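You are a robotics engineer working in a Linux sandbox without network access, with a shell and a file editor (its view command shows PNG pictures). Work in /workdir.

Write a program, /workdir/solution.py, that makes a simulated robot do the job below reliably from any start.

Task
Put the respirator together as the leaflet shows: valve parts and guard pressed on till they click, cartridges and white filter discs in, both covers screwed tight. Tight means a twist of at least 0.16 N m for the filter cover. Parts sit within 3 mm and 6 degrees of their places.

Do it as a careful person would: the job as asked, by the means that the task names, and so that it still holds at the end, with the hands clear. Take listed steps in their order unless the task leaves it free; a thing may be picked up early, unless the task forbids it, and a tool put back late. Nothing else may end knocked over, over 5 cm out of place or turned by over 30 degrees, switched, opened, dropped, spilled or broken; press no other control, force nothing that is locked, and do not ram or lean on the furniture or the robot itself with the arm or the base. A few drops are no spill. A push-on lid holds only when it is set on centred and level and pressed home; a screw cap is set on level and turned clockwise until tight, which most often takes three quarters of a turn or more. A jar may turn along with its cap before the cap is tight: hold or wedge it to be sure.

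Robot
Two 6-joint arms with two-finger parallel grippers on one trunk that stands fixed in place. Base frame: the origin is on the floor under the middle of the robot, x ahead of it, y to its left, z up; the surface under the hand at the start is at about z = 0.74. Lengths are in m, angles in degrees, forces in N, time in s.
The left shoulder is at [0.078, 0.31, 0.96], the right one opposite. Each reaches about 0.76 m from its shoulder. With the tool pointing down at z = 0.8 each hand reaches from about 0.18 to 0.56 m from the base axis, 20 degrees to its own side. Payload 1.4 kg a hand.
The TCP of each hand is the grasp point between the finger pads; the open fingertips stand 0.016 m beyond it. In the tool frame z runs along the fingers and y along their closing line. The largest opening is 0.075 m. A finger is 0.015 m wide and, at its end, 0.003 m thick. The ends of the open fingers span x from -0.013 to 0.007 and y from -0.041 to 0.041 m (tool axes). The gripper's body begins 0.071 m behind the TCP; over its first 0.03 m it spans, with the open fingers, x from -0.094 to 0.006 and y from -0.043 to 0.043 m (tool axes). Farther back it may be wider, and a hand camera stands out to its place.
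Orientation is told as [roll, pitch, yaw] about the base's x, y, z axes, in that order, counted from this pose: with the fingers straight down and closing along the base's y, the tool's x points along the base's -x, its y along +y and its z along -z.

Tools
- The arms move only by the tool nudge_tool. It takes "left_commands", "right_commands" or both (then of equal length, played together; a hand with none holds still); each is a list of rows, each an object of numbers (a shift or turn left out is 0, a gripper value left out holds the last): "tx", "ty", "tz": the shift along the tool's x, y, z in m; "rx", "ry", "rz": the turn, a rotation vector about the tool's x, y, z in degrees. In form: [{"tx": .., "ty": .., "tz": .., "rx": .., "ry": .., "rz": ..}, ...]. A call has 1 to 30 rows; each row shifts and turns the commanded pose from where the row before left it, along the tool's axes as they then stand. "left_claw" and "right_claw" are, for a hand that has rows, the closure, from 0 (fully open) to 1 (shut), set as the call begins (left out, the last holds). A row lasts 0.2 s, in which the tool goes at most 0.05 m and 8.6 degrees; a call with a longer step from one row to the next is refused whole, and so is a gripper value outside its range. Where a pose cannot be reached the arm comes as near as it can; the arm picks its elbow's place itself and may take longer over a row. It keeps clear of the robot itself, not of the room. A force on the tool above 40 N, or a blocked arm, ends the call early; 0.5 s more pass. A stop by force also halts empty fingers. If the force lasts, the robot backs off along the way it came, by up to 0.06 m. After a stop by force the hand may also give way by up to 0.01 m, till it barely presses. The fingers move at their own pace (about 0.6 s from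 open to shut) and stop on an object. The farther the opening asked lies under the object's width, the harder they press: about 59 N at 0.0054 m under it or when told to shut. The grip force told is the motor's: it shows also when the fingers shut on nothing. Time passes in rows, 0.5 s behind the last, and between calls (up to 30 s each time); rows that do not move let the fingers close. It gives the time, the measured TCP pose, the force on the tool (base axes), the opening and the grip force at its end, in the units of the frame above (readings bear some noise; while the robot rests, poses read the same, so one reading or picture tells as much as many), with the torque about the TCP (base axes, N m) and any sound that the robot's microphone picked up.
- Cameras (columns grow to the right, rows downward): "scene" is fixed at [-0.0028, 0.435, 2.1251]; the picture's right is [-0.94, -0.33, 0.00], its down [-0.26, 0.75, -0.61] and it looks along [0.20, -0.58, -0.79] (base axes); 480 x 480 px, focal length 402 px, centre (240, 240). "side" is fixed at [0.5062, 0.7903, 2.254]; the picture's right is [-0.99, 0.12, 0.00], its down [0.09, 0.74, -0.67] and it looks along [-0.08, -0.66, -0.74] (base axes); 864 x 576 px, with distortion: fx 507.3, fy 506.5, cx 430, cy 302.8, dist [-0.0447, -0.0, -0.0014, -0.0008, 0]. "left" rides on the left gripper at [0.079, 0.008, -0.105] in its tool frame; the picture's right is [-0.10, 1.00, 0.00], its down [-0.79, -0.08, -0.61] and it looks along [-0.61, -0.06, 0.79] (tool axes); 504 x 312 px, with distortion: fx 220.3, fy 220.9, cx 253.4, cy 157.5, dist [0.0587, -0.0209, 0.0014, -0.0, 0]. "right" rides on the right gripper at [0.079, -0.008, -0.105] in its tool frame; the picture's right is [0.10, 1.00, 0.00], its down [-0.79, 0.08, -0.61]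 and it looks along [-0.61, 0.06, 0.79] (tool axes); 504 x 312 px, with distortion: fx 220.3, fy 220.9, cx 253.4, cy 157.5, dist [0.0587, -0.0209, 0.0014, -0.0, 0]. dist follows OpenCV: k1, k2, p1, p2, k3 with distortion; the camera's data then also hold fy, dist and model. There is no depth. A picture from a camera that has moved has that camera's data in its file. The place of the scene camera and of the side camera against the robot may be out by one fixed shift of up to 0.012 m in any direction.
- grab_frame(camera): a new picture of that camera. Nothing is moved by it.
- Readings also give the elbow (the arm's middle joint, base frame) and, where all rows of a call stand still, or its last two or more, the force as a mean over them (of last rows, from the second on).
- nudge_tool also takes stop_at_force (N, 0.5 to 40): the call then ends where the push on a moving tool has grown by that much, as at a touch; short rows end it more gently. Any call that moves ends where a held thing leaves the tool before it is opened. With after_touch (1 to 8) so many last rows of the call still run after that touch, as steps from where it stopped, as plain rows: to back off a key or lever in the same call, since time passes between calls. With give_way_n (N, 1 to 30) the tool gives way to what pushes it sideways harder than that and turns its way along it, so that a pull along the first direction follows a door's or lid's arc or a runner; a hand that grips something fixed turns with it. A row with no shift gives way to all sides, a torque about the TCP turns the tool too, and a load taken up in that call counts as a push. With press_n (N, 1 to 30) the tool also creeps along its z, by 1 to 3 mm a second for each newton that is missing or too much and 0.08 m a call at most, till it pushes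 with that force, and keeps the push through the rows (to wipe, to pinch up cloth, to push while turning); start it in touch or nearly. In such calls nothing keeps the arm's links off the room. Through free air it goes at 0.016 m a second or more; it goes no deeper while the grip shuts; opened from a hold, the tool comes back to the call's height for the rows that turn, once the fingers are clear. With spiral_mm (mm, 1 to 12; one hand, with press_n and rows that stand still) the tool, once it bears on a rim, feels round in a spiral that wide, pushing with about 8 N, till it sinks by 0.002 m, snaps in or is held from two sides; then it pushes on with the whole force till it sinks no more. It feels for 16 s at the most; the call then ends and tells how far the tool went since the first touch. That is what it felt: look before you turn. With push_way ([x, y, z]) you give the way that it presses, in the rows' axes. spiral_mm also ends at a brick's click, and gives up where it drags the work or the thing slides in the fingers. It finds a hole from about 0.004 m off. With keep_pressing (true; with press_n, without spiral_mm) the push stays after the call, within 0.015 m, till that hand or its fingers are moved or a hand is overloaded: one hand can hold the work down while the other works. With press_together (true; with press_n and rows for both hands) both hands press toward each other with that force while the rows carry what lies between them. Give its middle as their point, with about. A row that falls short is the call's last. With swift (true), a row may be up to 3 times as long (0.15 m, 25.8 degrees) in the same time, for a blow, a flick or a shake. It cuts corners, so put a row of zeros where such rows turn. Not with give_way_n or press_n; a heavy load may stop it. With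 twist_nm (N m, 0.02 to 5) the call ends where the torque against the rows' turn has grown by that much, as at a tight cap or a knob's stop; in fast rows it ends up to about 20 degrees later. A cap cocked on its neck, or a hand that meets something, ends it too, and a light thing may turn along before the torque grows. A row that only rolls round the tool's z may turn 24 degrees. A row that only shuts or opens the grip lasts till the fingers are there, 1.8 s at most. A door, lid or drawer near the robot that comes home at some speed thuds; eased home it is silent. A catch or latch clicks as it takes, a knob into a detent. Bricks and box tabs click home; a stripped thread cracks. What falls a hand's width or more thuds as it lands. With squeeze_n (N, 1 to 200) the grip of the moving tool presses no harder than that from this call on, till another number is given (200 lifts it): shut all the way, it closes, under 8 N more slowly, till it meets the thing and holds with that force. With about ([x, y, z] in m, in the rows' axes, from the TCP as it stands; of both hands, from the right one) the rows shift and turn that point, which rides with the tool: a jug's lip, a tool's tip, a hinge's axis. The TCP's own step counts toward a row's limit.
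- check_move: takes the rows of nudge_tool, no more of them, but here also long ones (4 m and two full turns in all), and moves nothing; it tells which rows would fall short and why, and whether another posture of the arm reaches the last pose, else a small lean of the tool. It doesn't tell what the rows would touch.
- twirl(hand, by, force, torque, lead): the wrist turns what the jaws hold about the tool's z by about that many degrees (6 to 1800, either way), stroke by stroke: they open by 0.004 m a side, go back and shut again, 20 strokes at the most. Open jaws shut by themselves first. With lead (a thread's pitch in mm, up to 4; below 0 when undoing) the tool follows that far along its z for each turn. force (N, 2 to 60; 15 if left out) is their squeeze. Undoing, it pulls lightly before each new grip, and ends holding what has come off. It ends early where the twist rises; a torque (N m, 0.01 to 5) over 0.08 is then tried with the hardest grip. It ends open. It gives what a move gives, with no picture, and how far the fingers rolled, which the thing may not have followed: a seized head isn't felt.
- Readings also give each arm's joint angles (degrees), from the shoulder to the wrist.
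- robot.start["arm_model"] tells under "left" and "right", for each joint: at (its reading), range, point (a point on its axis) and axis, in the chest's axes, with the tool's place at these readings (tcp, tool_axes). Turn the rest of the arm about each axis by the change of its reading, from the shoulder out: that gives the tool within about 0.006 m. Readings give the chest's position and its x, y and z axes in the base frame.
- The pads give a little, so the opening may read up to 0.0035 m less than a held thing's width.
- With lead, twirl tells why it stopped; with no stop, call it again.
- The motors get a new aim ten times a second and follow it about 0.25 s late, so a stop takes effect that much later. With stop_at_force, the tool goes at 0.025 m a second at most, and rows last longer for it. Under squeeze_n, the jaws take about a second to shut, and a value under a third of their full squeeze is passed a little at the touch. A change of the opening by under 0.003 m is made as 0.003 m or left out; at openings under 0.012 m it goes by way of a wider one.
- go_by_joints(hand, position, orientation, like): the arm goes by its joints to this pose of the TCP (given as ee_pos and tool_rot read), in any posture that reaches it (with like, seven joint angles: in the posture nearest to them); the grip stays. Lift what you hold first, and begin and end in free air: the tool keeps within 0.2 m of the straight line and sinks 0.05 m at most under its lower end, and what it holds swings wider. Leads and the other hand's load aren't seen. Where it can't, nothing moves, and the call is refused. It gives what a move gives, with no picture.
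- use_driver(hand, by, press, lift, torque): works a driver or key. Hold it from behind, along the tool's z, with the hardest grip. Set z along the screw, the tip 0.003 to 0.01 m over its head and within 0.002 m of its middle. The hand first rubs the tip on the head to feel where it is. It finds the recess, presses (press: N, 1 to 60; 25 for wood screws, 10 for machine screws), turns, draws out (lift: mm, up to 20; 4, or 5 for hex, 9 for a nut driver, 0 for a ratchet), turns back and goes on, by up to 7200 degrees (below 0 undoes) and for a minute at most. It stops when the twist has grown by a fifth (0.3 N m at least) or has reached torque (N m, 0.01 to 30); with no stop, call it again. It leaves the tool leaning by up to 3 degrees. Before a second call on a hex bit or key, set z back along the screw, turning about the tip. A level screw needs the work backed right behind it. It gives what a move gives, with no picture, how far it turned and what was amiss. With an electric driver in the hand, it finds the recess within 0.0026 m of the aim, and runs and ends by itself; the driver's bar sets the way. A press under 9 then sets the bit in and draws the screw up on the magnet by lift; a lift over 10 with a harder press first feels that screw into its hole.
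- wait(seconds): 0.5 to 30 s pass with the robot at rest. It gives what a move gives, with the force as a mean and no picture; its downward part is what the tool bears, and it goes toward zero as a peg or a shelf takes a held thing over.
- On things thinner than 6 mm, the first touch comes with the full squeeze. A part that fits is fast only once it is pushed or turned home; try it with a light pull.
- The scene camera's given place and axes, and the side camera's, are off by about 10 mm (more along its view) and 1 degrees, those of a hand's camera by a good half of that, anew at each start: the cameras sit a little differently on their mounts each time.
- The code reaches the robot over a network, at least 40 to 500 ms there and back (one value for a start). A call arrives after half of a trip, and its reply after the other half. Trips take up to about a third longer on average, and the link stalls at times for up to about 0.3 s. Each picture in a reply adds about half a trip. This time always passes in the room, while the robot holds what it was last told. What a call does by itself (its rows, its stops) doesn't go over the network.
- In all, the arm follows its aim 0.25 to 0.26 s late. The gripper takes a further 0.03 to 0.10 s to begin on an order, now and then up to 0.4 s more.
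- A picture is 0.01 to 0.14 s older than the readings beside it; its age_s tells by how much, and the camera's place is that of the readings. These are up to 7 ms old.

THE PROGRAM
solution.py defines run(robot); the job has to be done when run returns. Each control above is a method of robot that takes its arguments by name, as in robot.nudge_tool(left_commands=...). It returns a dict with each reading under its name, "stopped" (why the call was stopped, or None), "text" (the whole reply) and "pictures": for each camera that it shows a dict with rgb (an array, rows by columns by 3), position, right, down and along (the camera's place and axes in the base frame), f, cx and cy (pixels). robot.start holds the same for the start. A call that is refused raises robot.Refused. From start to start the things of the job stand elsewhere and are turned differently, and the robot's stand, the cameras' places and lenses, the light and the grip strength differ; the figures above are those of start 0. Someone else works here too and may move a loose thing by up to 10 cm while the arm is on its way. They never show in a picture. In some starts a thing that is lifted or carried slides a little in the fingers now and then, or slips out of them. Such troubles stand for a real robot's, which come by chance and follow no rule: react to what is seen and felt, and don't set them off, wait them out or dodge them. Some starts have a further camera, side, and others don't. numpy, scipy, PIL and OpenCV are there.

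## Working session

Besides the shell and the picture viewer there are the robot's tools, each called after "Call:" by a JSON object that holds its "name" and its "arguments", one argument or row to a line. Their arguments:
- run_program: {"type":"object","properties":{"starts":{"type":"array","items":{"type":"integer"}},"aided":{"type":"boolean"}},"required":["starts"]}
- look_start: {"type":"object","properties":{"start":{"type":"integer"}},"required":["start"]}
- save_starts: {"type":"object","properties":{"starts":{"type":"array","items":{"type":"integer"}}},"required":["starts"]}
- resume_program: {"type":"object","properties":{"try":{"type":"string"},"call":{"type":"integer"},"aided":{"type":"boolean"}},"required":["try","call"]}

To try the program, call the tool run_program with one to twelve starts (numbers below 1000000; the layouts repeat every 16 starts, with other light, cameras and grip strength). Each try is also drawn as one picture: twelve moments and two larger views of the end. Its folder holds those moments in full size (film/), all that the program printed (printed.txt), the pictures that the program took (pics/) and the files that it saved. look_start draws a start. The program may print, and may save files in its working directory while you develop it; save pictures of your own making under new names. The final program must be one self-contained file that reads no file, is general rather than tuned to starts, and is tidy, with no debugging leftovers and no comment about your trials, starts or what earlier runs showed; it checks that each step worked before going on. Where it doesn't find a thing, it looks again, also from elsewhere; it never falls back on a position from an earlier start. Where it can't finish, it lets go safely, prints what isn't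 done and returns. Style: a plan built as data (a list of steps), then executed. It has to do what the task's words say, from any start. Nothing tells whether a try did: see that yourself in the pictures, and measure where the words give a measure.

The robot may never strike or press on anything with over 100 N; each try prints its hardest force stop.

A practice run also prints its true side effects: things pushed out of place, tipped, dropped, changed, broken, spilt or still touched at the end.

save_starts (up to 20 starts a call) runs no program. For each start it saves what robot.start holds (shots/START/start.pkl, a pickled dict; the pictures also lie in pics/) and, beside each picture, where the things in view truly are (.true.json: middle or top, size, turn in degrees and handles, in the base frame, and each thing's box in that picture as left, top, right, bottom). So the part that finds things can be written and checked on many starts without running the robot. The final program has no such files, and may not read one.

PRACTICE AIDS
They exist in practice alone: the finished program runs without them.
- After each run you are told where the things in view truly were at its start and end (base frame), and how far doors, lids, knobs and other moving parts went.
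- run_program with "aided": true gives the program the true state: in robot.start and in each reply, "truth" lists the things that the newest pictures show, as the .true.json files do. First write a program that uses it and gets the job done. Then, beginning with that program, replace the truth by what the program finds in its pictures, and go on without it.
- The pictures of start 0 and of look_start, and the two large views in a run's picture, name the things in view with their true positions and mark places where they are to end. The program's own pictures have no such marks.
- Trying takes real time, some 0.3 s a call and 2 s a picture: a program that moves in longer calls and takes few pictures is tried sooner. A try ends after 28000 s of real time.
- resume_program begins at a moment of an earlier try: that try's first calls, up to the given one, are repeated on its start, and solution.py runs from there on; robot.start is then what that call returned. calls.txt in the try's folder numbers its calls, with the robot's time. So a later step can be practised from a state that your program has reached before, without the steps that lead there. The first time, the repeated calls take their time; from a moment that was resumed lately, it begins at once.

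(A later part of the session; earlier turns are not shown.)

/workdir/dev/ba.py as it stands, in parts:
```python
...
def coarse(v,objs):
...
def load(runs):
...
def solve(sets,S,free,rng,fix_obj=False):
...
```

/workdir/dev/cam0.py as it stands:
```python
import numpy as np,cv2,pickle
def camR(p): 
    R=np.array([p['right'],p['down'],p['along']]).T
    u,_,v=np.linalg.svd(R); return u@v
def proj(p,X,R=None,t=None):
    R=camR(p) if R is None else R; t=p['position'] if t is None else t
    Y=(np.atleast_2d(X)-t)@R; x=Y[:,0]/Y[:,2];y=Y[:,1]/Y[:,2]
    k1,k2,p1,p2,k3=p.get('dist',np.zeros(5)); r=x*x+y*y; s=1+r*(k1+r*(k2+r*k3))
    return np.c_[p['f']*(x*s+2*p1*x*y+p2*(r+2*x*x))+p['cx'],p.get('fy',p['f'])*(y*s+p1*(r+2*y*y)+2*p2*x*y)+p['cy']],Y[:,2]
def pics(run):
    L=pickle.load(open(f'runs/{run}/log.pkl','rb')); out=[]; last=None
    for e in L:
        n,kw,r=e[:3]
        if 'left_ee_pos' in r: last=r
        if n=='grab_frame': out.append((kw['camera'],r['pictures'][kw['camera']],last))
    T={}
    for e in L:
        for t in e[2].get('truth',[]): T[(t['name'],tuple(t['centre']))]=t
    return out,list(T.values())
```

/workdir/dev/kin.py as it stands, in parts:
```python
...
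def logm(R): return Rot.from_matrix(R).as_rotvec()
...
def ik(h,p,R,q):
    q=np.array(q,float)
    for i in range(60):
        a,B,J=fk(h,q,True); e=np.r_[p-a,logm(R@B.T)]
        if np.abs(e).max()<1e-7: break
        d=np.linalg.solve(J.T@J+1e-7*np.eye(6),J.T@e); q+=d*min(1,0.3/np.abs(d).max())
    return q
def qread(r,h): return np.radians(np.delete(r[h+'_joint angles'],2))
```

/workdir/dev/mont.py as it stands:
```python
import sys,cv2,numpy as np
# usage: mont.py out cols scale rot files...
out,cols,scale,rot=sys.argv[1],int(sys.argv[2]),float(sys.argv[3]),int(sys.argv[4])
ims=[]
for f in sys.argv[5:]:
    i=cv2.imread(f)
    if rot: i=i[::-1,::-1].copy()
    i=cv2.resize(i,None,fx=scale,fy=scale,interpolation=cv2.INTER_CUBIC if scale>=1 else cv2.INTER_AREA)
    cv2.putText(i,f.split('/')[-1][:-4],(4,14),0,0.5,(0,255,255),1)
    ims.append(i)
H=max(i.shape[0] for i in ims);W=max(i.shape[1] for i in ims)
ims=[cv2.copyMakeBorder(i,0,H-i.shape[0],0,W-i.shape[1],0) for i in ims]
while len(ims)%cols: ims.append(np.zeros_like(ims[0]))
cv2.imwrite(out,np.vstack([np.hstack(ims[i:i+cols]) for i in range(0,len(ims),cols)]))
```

Call:
{"name": "run_program", "arguments": {
  "starts": [14],
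  "aided": true
}}

```text
start 14: the program ran to its end; ended at 61 s after 96 calls; force stops 0; side effects: none; picture: runs/008_start14/film.png
truly, at the start (base frame, m): respirator facepiece middle [0.481, -0.027, 0.787], turned -171.0 degrees; filter cartridge middle [0.266, 0.094, 0.758], turned 89.0 degrees; white filter disc middle [0.389, 0.224, 0.758], turned -93.0 degrees; filter cartridge middle [0.507, -0.193, 0.761], turned -98.0 degrees; white filter disc middle [0.362, -0.306, 0.758], turned -93.0 degrees; valve seat middle [0.334, 0.036, 0.761], turned -93.0 degrees; orange valve disc middle [0.326, -0.038, 0.754], turned -93.0 degrees; valve guard middle [0.311, -0.126, 0.765], turned 162.0 degrees; blue valve disc middle [0.377, -0.221, 0.754], turned 71.0 degrees; filter cover middle [0.48, 0.217, 0.765], turned -58.0 degrees; blue valve disc middle [0.549, -0.282, 0.754], turned 82.0 degrees; filter cover middle [0.301, -0.21, 0.765], turned -111.0 degrees; respirator board middle [0.426, -0.044, 0.748], turned -93.0 degrees; respirator leaflet middle [0.712, -0.12, 0.873], turned -91.0 degrees
truly, at the end (base frame, m): respirator facepiece middle [0.481, -0.027, 0.787], turned -171.0 degrees; filter cartridge middle [0.266, 0.094, 0.758], turned 89.0 degrees; white filter disc middle [0.389, 0.224, 0.758], turned -93.0 degrees; filter cartridge middle [0.507, -0.193, 0.761], turned -98.0 degrees; white filter disc middle [0.362, -0.306, 0.758], turned -93.0 degrees; valve seat middle [0.334, 0.036, 0.761], turned -93.0 degrees; orange valve disc middle [0.326, -0.038, 0.754], turned -93.0 degrees; valve guard middle [0.311, -0.126, 0.765], turned 162.0 degrees; blue valve disc middle [0.377, -0.221, 0.754], turned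 71.0 degrees; filter cover middle [0.48, 0.217, 0.765], turned -58.0 degrees; blue valve disc middle [0.549, -0.282, 0.754], turned 82.0 degrees; filter cover middle [0.301, -0.21, 0.765], turned -111.0 degrees; respirator board middle [0.426, -0.044, 0.748], turned -93.0 degrees; respirator leaflet middle [0.712, -0.12, 0.873], turned -91.0 degrees
go left [0.22 0.45 1.  ] [0. 0. 0.] err [-3.9 -2.9 -1.4] [-0.1  0.9  0.2] [-1.7, -2.3, -1.7] None 2.4
go right [ 0.43 -0.03  0.89] [ 0.  0. 10.] err [-0.1 -2.6  3.5] [-0.2 -0.2 -0.9] [-4.8, -3.5, -1.4] None 4.0
go right [ 0.36 -0.2   0.92] [ -0. -35.  80.] err [ -0.3  -2.8 -34. ] [-1.3 -0.3  0.3] [1.9, 0.4, -0.3] None 48.2
go left [0.36 0.03 0.9 ] [0. 0. 0.] err [-0.1  1.4  2.8] [-0.7  0.   0.1] [-5.8, 4.9, -1.8] None 51.2
go right [ 0.3579 -0.0121  0.9374] [ -0. -35.  80.] err [ -6.2 -29.8 -36.6] [-0.3  1.1 -1.9] [-3.4, -6.5, -0.7] None 52.8
go left [0.36 0.03 0.9 ] [0. 0. 0.] err [-0.9  5.4  1.2] [1.  0.3 0.1] [-4.6, 5.8, -2.4] None 54.1
0.0
go left [0.36 0.03 0.9 ] [0. 0. 0.] err [-0.9  5.4  1.2] [1.  0.2 0.1] [-1.0, 2.6, 0.0] None 55.4
0.015
go left [0.36 0.03 0.9 ] [  0.   0. -45.] err [-0.7  6.1  1.3] [ 1.2  0.4 44.4] [-5.0, 5.2, -1.1] None 56.4
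0.015
go left [0.36 0.03 0.9 ] [  0.   0. -90.] err [-0.7  6.1  1.3] [ 1.2  0.4 89.5] [-5.4, 4.2, -0.9] None 57.5
0.015
go left [0.36 0.03 0.9 ] [  0.   0. -90.] err [ 1.  14.   1.6] [ 2.7  0.3 89.8] [-1.4, 4.5, -1.1] None 59.3
0.0746
go left [0.36 0.03 0.9 ] [  0.   0. -60.] err [-0.9  0.4 -3.8] [ 1.2 -0.3 87.6] [-0.5, -0.6, -1.1] None 60.9
0.075
```

```bash
cd /workdir; P=runs/008_start14/pics; python3 dev/mont.py dev/a.png 3 1.33 1 $(ls $P/*.png | tail -n 13| head -12)
```

```text
(no output)
```

View /workdir/dev/a.png

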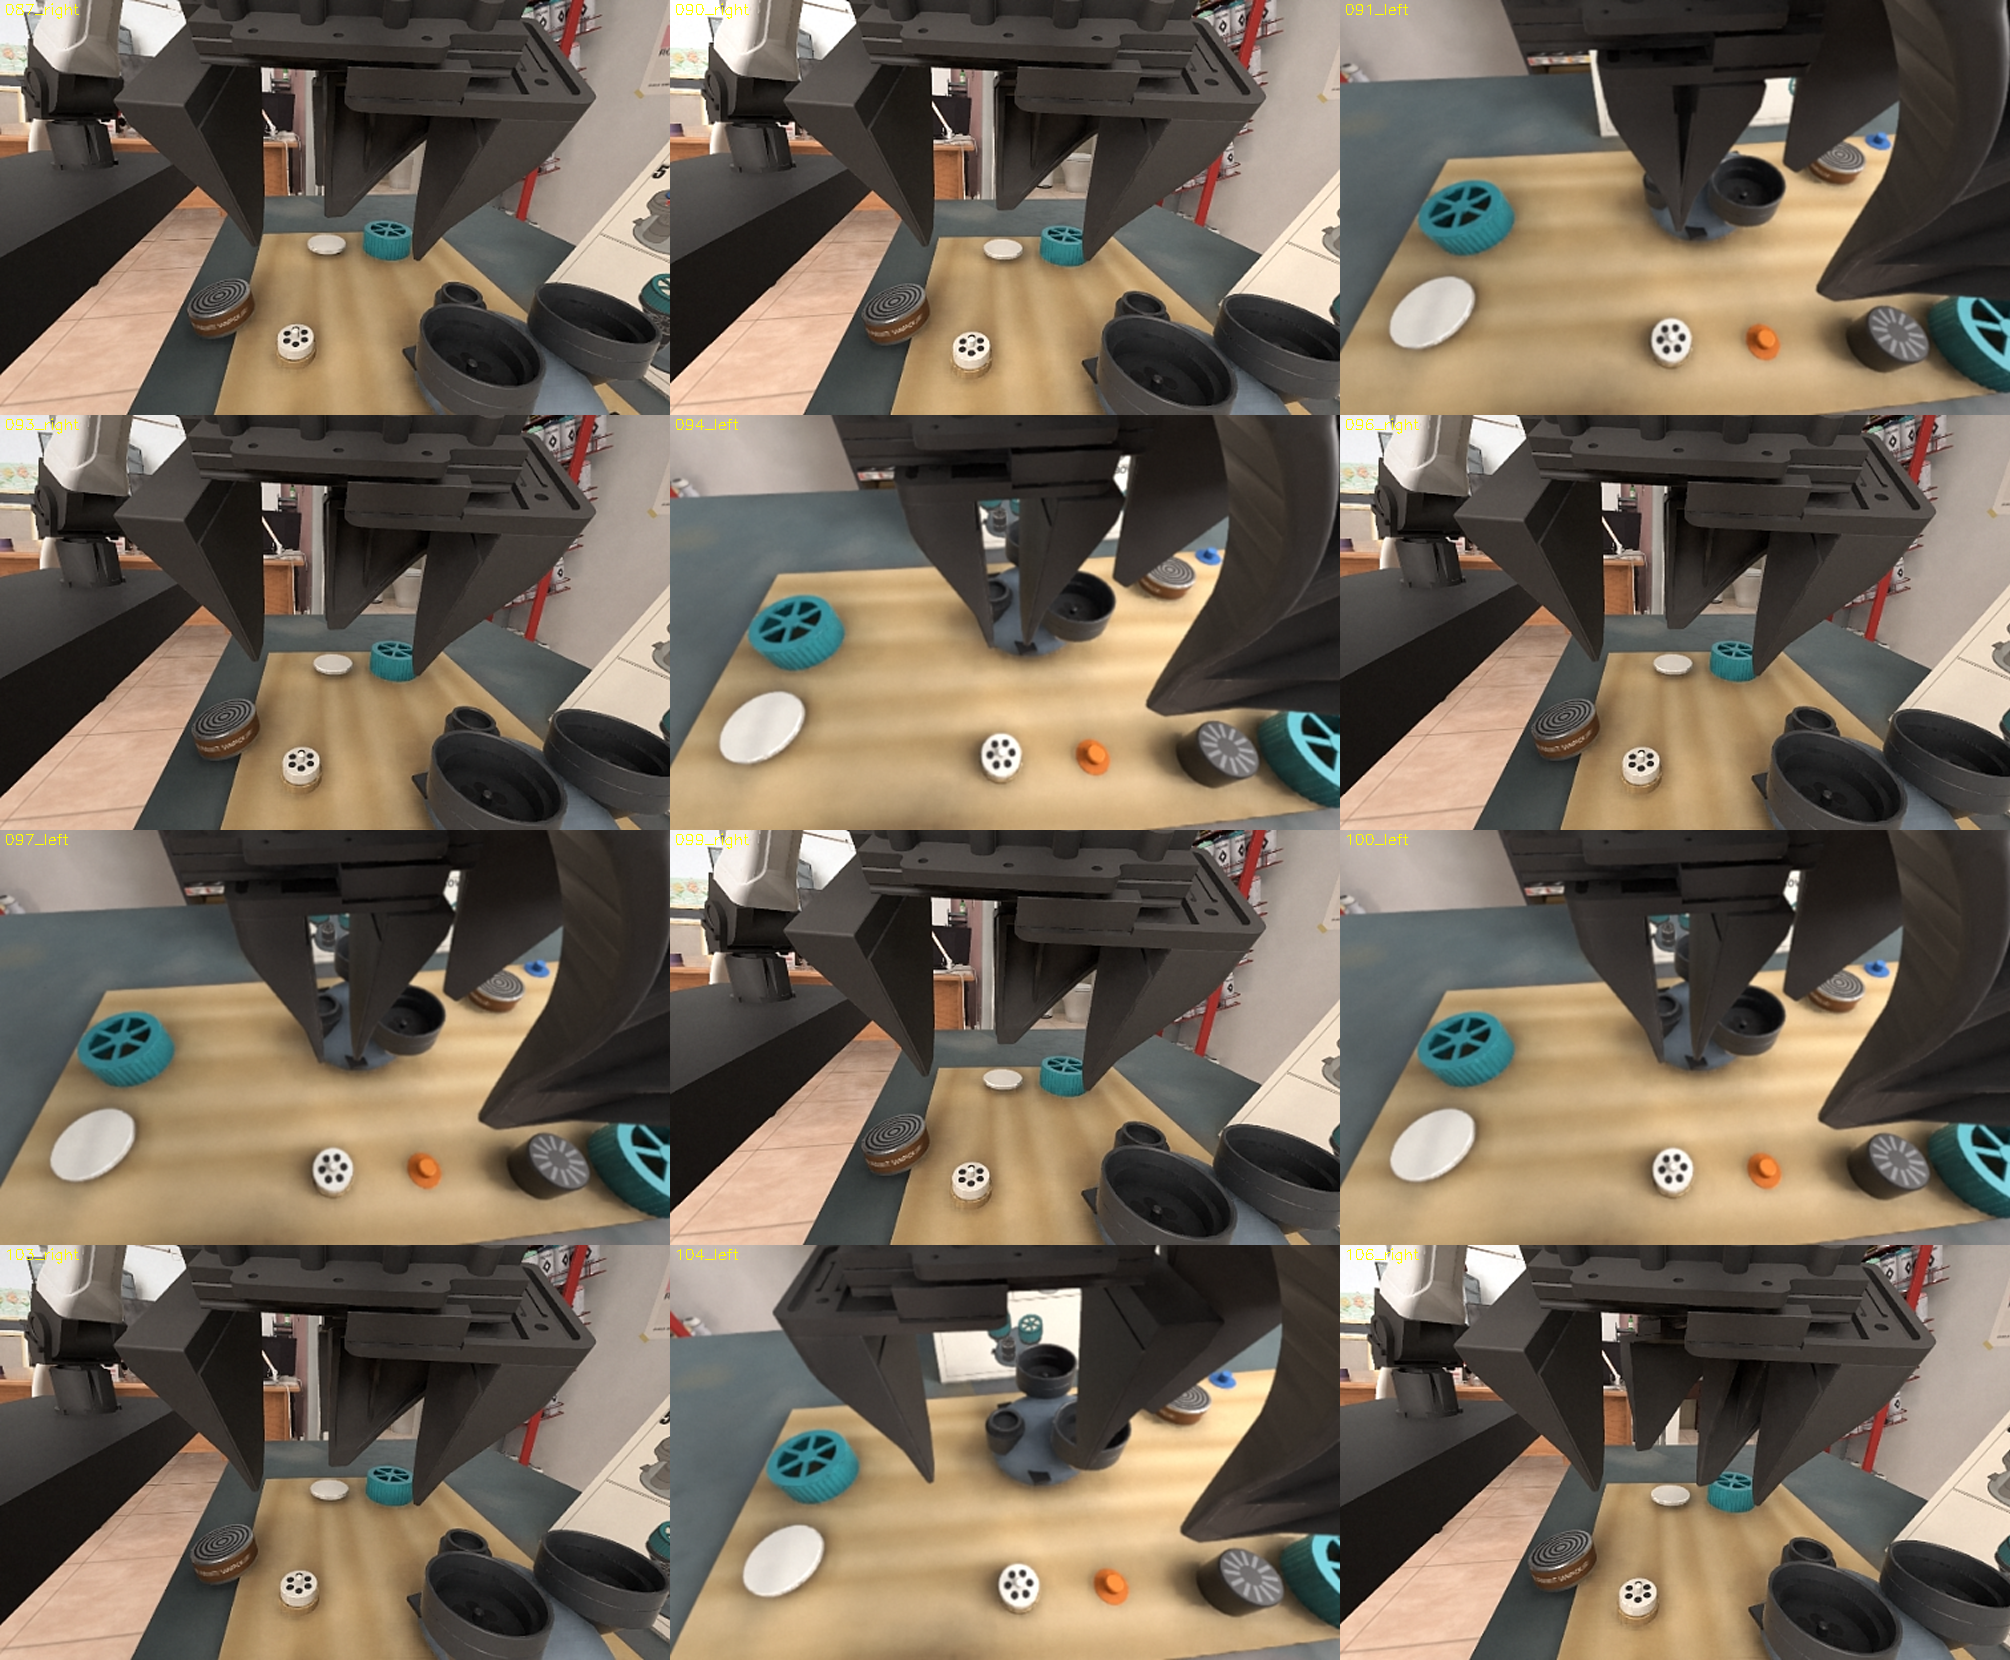

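```bash
cd /workdir; python3 - <<'E'
import pickle
L=pickle.load(open('runs/008_start14/log.pkl','rb'))
base=set(L[1][2])
for i,(n,kw,r,c) in enumerate(L):
    if n=='nudge_tool' and i>70:
        print(i,r['stopped'],{k:v for k,v in r.items() if k not in base and 'allow' not in k}, r['right_joint angles'])
E
cat > dev/bl.py <<'E'
import sys; sys.path.insert(0,'dev')
import ba
from ba import *
ba.OFF=0.5
np.set_printoptions(precision=2,suppress=True,linewidth=200)
sets,S=pickle.load(open('dev/ba2.pkl','rb'))
V0,objs,tilt,o0=sets[0]
V,_,_=load(['008_start14']); V=V[:26]
for v in V: v['mask']=V0[0]['mask']; coarse(v,objs)
import copy
st=[(V,objs,tilt,copy.deepcopy(objs))]
for rng in (10,8,6,4,3,2,2,2): solve(st,S,[],rng,True)
h='right'; mR=np.array([[0.0978, 0.9952, 0.0001], [-0.7868, 0.0773, -0.6123], [-0.6094, 0.0598, 0.7906]]).T; mt=np.array([0.079,-0.008,-0.105])
u,_,w=np.linalg.svd(mR); mR=u@w
L=pickle.load(open('runs/008_start14/log.pkl','rb'))
prev=[L[i-2] for i,e in enumerate(L) if e[0]=='grab_frame']
E=[]
for v,pe in zip(V,prev):
    q0=qread(v['r'],h)
    R=camR(v['p'])@mR.T; p=v['p']['position']-R@mt; q=ik(h,p,R,q0)
    Rt=v['R']@mR.T; pt=v['t']-Rt@mt; qt=ik(h,pt,Rt,q0)
    sg=np.sign(q-ik(h,*pe[3][h],q0)) 
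    E.append(np.r_[1000*(pt-p),np.degrees(logm(Rt@R.T)),np.degrees(qt-q),sg, 1000*(p-v['r'][h+'_ee_pos'])])
E=np.array(E); m=E[:20].mean(0); m[12:]=0; print(E-m); print(E[:20].std(0))
E
python3 dev/bl.py
```

```text
71 None {'right hand out of reach, approached as far as the arm can': 'row 1 (row 1: joint 4 at its end (1 is at the shoulder); short by 0.006 m and 0.0 degrees)'} [33.7, 58.2, 0.0, 33.7, 87.7, 89.9, 23.5]
73 None {'right hand out of reach, approached as far as the arm can': 'row 1 (row 1: joint 4 at its end (1 is at the shoulder); short by 0.006 m and 0.0 degrees)'} [33.6, 58.1, 0.0, 33.9, 88.1, 89.8, 23.5]
75 None {} [7.7, 4.6, 0.0, 123.6, 38.4, 57.0, -68.2]
76 None {} [7.6, 4.6, 0.0, 123.6, 38.4, 57.0, -68.2]
77 None {'right hand out of reach, approached as far as the arm can': 'row 5 (row 5: the arm would meet the other arm; short by 0.013 m and 0.0 degrees)'} [36.0, 12.2, 0.0, 112.2, 28.9, 68.3, -36.8]
79 None {'left_mean force': [-4.59, 5.33, -1.19], 'right_mean force': [-5.0, -4.71, -0.94]} [37.0, 12.2, 0.0, 112.1, 28.5, 68.0, -36.8]
82 None {'left_mean force': [-0.63, 1.83, -0.09], 'right_mean force': [-4.69, -4.41, -0.84]} [37.0, 12.2, 0.0, 112.1, 28.5, 68.0, -36.8]
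85 None {'left hand out of reach, approached as far as the arm can': 'row 1 (row 1: the arm would meet the other arm; short by 0.0 m and 6.0 degrees)'} [37.0, 12.2, 0.0, 112.0, 28.5, 68.0, -36.8]
88 None {'left hand out of reach, approached as far as the arm can': 'row 1 (row 1: the arm would meet the other arm; short by 0.0 m and 8.0 degrees)'} [37.0, 12.2, 0.0, 112.0, 28.5, 68.0, -36.8]
91 None {'left_mean force': [-2.36, 4.59, -0.7], 'right_mean force': [-4.54, -5.11, -0.71]} [36.5, 12.2, 0.0, 112.0, 29.1, 68.5, -36.7]
94 None {} [36.9, 12.2, 0.0, 112.0, 28.3, 68.1, -36.7]
rng 10 n 12098 med 3.003
rng 8 n 12189 med 1.33
rng 6 n 12501 med 0.859
rng 4 n 12488 med 0.491
rng 3 n 12382 med 0.339
rng 2 n 11988 med 0.294
rng 2 n 11994 med 0.281
rng 2 n 11988 med 0.277
[[-0.23  0.42  0.19  0.16 -0.04 -0.02  0.03  0.09 -0.25  0.03 -0.06  0.05 -1.   -1.    1.    1.    1.   -1.   -2.69 -1.58 -1.54]
 [ 0.95 -1.07  0.7   0.02 -0.13 -0.21 -0.15  0.02 -0.22  0.1   0.07  0.06  1.   -1.    1.   -1.   -1.   -1.   -2.62 -1.01 -1.99]
 [-0.61  1.3   0.17 -0.02 -0.09  0.21  0.2  -0.26  0.51 -0.28  0.08 -0.01 -1.   -1.    1.   -1.   -1.    1.   -2.7  -1.44 -1.41]
 [ 0.85 -0.97  0.01  0.03  0.08 -0.09 -0.18  0.63 -1.27  0.67 -0.09 -0.09  1.   -1.    1.   -1.    1.    1.   -2.79 -0.73 -1.38]
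 [-0.78  1.12  0.59  0.03 -0.18  0.2   0.2  -0.11  0.06 -0.09  0.09 -0.   -1.   -1.    1.   -1.   -1.    1.   -2.69 -1.28 -1.43]
 [ 0.91 -0.72 -0.53 -0.11 -0.12 -0.16 -0.11  0.05 -0.03 -0.03  0.07  0.06  1.   -1.    1.   -1.   -1.   -1.   -2.61 -0.53 -1.18]
 [ 0.48 -1.01  0.69  0.13  0.07 -0.1  -0.15  0.48 -1.1   0.6  -0.06 -0.05  1.   -1.    1.    1.    1.    1.   -2.78 -1.05 -1.64]
 [-1.2   0.69 -1.81 -0.23  0.01  0.11  0.19 -0.22  0.82 -0.45  0.12  0.08 -1.   -1.    1.   -1.   -1.   -1.   -0.61 -0.35  1.24]
 [-0.88  1.15  0.24  0.06  0.08  0.22  0.16 -0.39  0.77 -0.36 -0.07 -0.06 -1.   -1.    1.   -1.    1.    1.   -2.34 -1.13 -1.61]
 [-0.33  1.32 -0.3   0.05 -0.01  0.25  0.13 -0.17  0.38 -0.27 -0.09 -0.11 -1.   -1.    1.   -1.    1.    1.   -2.61 -1.17 -1.9 ]
 [-0.61  0.79  0.58 -0.04  0.06  0.13  0.14  0.35 -0.79  0.52  0.04 -0.   -1.   -1.    1.   -1.   -1.   -1.   -2.81 -1.22 -1.9 ]
 [ 0.83 -0.8  -0.32 -0.08  0.08 -0.07 -0.15  0.05 -0.01  0.05 -0.04 -0.07  1.   -1.    1.   -1.    1.    1.   -2.75 -0.62 -1.41]
 [-1.11  0.69 -0.88 -0.16  0.24  0.12  0.12 -0.03  0.31 -0.01 -0.06  0.   -1.   -1.    1.   -1.    1.   -1.   -1.32 -0.52 -0.95]
 [ 0.66 -1.09  0.55  0.08  0.05 -0.2  -0.17  0.09 -0.26  0.16 -0.03  0.03  1.   -1.    1.   -1.    1.   -1.   -2.95 -1.18 -1.78]
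 [ 1.14 -0.71 -0.37  0.04  0.05 -0.2  -0.18  0.85 -1.64  0.81 -0.09  0.02  1.   -1.    1.    1.    1.   -1.   -2.93 -0.91 -1.33]
 [-0.82  0.86  0.28  0.03 -0.03  0.18  0.14 -0.53  1.   -0.53 -0.   -0.04 -1.   -1.    1.   -1.    1.    1.   -2.48 -1.   -1.28]
 [ 0.82 -1.07  0.41 -0.02 -0.07 -0.18 -0.13 -0.2   0.32 -0.15  0.1   0.05  1.   -1.    1.   -1.   -1.   -1.   -2.77 -0.89 -1.49]
 [-0.58  1.38  0.28  0.1  -0.1   0.11  0.17  0.05 -0.19 -0.01 -0.    0.07 -1.   -1.    1.   -1.    1.   -1.   -3.04 -1.41 -2.08]
 [ 0.49 -1.1   0.31 -0.04 -0.11 -0.2  -0.12 -0.44  0.79 -0.39  0.09  0.08  1.   -1.    1.   -1.   -1.   -1.   -2.54 -0.89 -1.4 ]
 [ 0.03 -1.17 -0.8  -0.02  0.17 -0.1  -0.15 -0.31  0.81 -0.36 -0.09 -0.05  1.   -1.    1.   -1.    1.    1.   -1.52 -0.22 -0.45]
 [ 1.04 -0.45  0.31  0.08 -0.05 -0.12 -0.13  1.79 -3.7   1.81 -0.03 -0.   -1.   -1.    1.    1.   -1.   -1.   -2.47 -1.23 -1.35]
 [ 1.13 -0.46  0.06  0.06 -0.05 -0.13 -0.13  2.35 -4.78  2.34 -0.02  0.   -1.   -1.    1.   -1.   -1.   -1.   -2.72 -1.42 -1.24]
 [ 0.88 -0.57 -0.19  0.02 -0.   -0.13 -0.13  2.04 -4.06  2.   -0.02  0.01 -1.   -1.    1.   -1.   -1.   -1.   -2.58 -1.37 -1.4 ]
 [ 1.04 -0.81 -0.39 -0.02  0.06 -0.11 -0.16  2.5  -4.92  2.47 -0.04 -0.05 -1.   -1.    1.   -1.   -1.   -1.   -2.72 -0.93 -1.65]
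 [ 0.61 -0.55 -0.13 -0.    0.17 -0.09 -0.12  1.54 -2.95  1.54 -0.07 -0.03 -1.   -1.    1.   -1.   -1.   -1.   -2.81 -1.17 -1.8 ]
 [ 0.76 -0.57 -0.13 -0.02 -0.05 -0.09 -0.09  0.76 -1.43  0.64  0.05 -0.   -1.   -1.    1.   -1.   -1.   -1.   -2.97 -0.27 -1.53]]
[0.77 1.   0.62 0.09 0.1  0.16 0.15 0.35 0.73 0.38 0.08 0.06 1.   0.   0.   0.71 0.98 0.99 0.6  0.36 0.69]
```

```bash
cd /workdir && ls -la . dev runs shots | head -100 && cat dev/kin.py dev/lib0.py
```

```text
.:
total 36
drwxr-xr-x  7 agent agent 4096 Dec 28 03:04 .
drwxr-xr-x 22 root  root  4096 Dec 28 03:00 ..
drwxr-xr-x  2 agent agent 4096 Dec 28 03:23 dev
drwxr-xr-x  2 agent agent 4096 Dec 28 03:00 pics
drwxr-xr-x 12 agent agent 4096 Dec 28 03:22 runs
drwxr-xr-x 18 agent agent 4096 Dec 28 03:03 shots
-rw-r--r--  1 agent agent 4168 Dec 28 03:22 solution.py
drwxr-xr-x  3 agent agent 4096 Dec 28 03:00 start0

dev:
total 730340
drwxr-xr-x 2 agent agent      4096 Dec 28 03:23 .
drwxr-xr-x 7 agent agent      4096 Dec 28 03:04 ..
-rw-r--r-- 1 agent agent   4351793 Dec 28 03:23 a.png
-rw-r--r-- 1 agent agent       653 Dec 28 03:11 an1.py
-rw-r--r-- 1 agent agent     13381 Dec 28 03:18 ba.py
-rw-r--r-- 1 agent agent 368356039 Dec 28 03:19 ba1.pkl
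-rw-r--r-- 1 agent agent       876 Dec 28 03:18 ba1.py
-rw-r--r-- 1 agent agent 367556673 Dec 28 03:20 ba2.pkl
-rw-r--r-- 1 agent agent       781 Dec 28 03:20 ba2.py
-rw-r--r-- 1 agent agent      1087 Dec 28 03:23 bl.py
-rw-r--r-- 1 agent agent       881 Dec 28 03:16 cam0.py
-rw-r--r-- 1 agent agent       764 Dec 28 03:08 crop.py
-rw-r--r-- 1 agent agent      1465 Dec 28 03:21 kfit.py
-rw-r--r-- 1 agent agent      1390 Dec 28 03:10 kin.py
-rw-r--r-- 1 agent agent       641 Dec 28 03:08 kin0.py
-rw-r--r-- 1 agent agent      1877 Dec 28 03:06 lib0.py
-rw-r--r-- 1 agent agent       993 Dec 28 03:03 m1.py
-rw-r--r-- 1 agent agent   3774225 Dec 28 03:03 m_left.png
-rw-r--r-- 1 agent agent   3733863 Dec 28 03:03 m_right.png
-rw-r--r-- 1 agent agent       708 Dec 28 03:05 mont.py
-rw-r--r-- 1 agent agent      1028 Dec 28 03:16 zoom1.py

runs:
total 48
drwxr-xr-x 12 agent agent 4096 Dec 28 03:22 .
drwxr-xr-x  7 agent agent 4096 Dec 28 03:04 ..
drwxr-xr-x  3 agent agent 4096 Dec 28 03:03 002_start1
drwxr-xr-x  4 agent agent 4096 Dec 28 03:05 003_start1
drwxr-xr-x  4 agent agent 4096 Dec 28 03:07 004_start1
drwxr-xr-x  4 agent agent 4096 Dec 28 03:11 005_start1
drwxr-xr-x  4 agent agent 4096 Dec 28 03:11 005_start4
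drwxr-xr-x  4 agent agent 4096 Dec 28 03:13 006_start1
drwxr-xr-x  4 agent agent 4096 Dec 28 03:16 007_start1
drwxr-xr-x  4 agent agent 4096 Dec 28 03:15 007_start14
drwxr-xr-x  4 agent agent 4096 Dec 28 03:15 007_start4
drwxr-xr-x  4 agent agent 4096 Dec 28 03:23 008_start14

shots:
total 72
drwxr-xr-x 18 agent agent 4096 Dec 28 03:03 .
drwxr-xr-x  7 agent agent 4096 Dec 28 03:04 ..
drwxr-xr-x  3 agent agent 4096 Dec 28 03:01 0
drwxr-xr-x  3 agent agent 4096 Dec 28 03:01 1
drwxr-xr-x  3 agent agent 4096 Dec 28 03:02 10
drwxr-xr-x  3 agent agent 4096 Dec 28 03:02 11
drwxr-xr-x  3 agent agent 4096 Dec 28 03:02 12
drwxr-xr-x  3 agent agent 4096 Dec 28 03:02 13
drwxr-xr-x  3 agent agent 4096 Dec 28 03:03 14
drwxr-xr-x  3 agent agent 4096 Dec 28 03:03 15
drwxr-xr-x  3 agent agent 4096 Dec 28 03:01 2
drwxr-xr-x  3 agent agent 4096 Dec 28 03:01 3
drwxr-xr-x  3 agent agent 4096 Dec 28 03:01 4
drwxr-xr-x  3 agent agent 4096 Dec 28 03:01 5
drwxr-xr-x  3 agent agent 4096 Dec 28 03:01 6
drwxr-xr-x  3 agent agent 4096 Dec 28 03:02 7
drwxr-xr-x  3 agent agent 4096 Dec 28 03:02 8
drwxr-xr-x  3 agent agent 4096 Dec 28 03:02 9
import numpy as np
from scipy.spatial.transform import Rotation as Rot
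def rotv(v):
    a=np.linalg.norm(v)
    if a<1e-12: return np.eye(3)
    x,y,z=v/a; K=np.array([[0,-z,y],[z,0,-x],[-y,x,0]])
    return np.eye(3)+np.sin(a)*K+(1-np.cos(a))*K@K
def logm(R): return Rot.from_matrix(R).as_rotvec()
QZ=np.radians([0,0,90,0,90,0])
LO=np.radians([-148,-88,2,-88,2,-118]);HI=np.radians([173,118,175,88,178,118])
def geom(h):
    s=1 if h=='left' else -1
    P=np.array([[.06,0,0],[.08,0,0],[.08,0,.264],[.325,0,.324],[.399,0,.324],[.4343,0,.324]])+[0,.3*s,.96]
    A=np.array([[0,0,-s],[0,1,0],[0,1,0],[0,1,0],[0,0,s],[-s,0,0]],float)
    return P,A,np.array([.5653,.3*s,1.24]),np.array([[0,0,1],[0,1,0],[-1,0,0]],float)
def fk(h,q,jac=False):
    P,A,T,Rt=geom(h); R=np.eye(3); t=np.zeros(3); ps=[];ax=[]
    for j in range(6):
        ps.append(R@P[j]+t); ax.append(R@A[j])
        Q=rotv(A[j]*(q[j]-QZ[j])); t=t+R@(P[j]-Q@P[j]); R=R@Q
    p=R@T+t
    if jac:
        ax=np.array(ax); return p,R@Rt,np.vstack([np.cross(ax,p-np.array(ps)).T,ax.T])
    return p,R@Rt
def ik(h,p,R,q):
    q=np.array(q,float)
    for i in range(60):
        a,B,J=fk(h,q,True); e=np.r_[p-a,logm(R@B.T)]
        if np.abs(e).max()<1e-7: break
        d=np.linalg.solve(J.T@J+1e-7*np.eye(6),J.T@e); q+=d*min(1,0.3/np.abs(d).max())
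    return q
def qread(r,h): return np.radians(np.delete(r[h+'_joint angles'],2))
import numpy as np, pickle, cv2
from scipy.spatial.transform import Rotation as Rot
R0=np.diag([-1.,1,-1])
def rpy2R(rpy): return Rot.from_euler('xyz',rpy,degrees=True).as_matrix()@R0
def R2rpy(R): return Rot.from_matrix(R@R0).as_euler('xyz',degrees=True)
def Rz(a): return Rot.from_euler('z',a,degrees=True).as_matrix()
class B:
    def __init__(s,robot):
        s.r=robot; s.last=robot.start; s.log=[('start',{},robot.start,None)]; s.n=0
        s.cmd={h:s.pose(h) for h in ('left','right')}
    def pose(s,h): return np.array(s.last[h+'_ee_pos']),rpy2R(s.last[h+'_tool_rot'])
    def rows(s,p0,Ra,p1,Rb,step=0.04,ang=8):
        rv=Rot.from_matrix(Ra.T@Rb).as_rotvec()
        n=int(max(1,np.ceil(np.linalg.norm(p1-p0)/step),np.ceil(np.degrees(np.linalg.norm(rv))/ang)))
        out=[];R=Ra
        for i in range(n):
            t=R.T@(p1-p0)/n; r=np.degrees(rv)/n
            out.append(dict(tx=t[0],ty=t[1],tz=t[2],rx=r[0],ry=r[1],rz=r[2]))
            R=R@Rot.from_rotvec(rv/n).as_matrix()
        return [{k:float(v) for k,v in o.items()} for o in out]
    def call(s,name,**kw):
        r=getattr(s.r,name)(**kw)
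        if 'left_ee_pos' in r: s.last=r
        s.log.append((name,kw,r,dict(s.cmd)))
        return r
    def go(s,h,p,rpy,step=0.04,quiet=False,**kw):
        p0,Ra=s.cmd[h]; Rb=rpy2R(rpy) if np.ndim(rpy)==1 else rpy
        p=np.array(p,float)
        rows=s.rows(p0,Ra,p,Rb,step)
        s.cmd[h]=(p,Rb)
        for i in range(0,len(rows),30):
            r=s.call('nudge_tool',**{h+'_commands':rows[i:i+30]},**kw)
        if not quiet: print('go',h,np.round(p,4),np.round(R2rpy(Rb),1),'err',np.round(1000*(r[h+'_ee_pos']-p),1),np.round(r[h+'_tool_rot']-R2rpy(Rb),1),r[h+'_ft_force'],r['stopped'],r['time'])
        return r
    def pic(s,c):
        r=s.call('grab_frame',camera=c); return r
    def save(s): pickle.dump(s.log,open('log.pkl','wb'))
```

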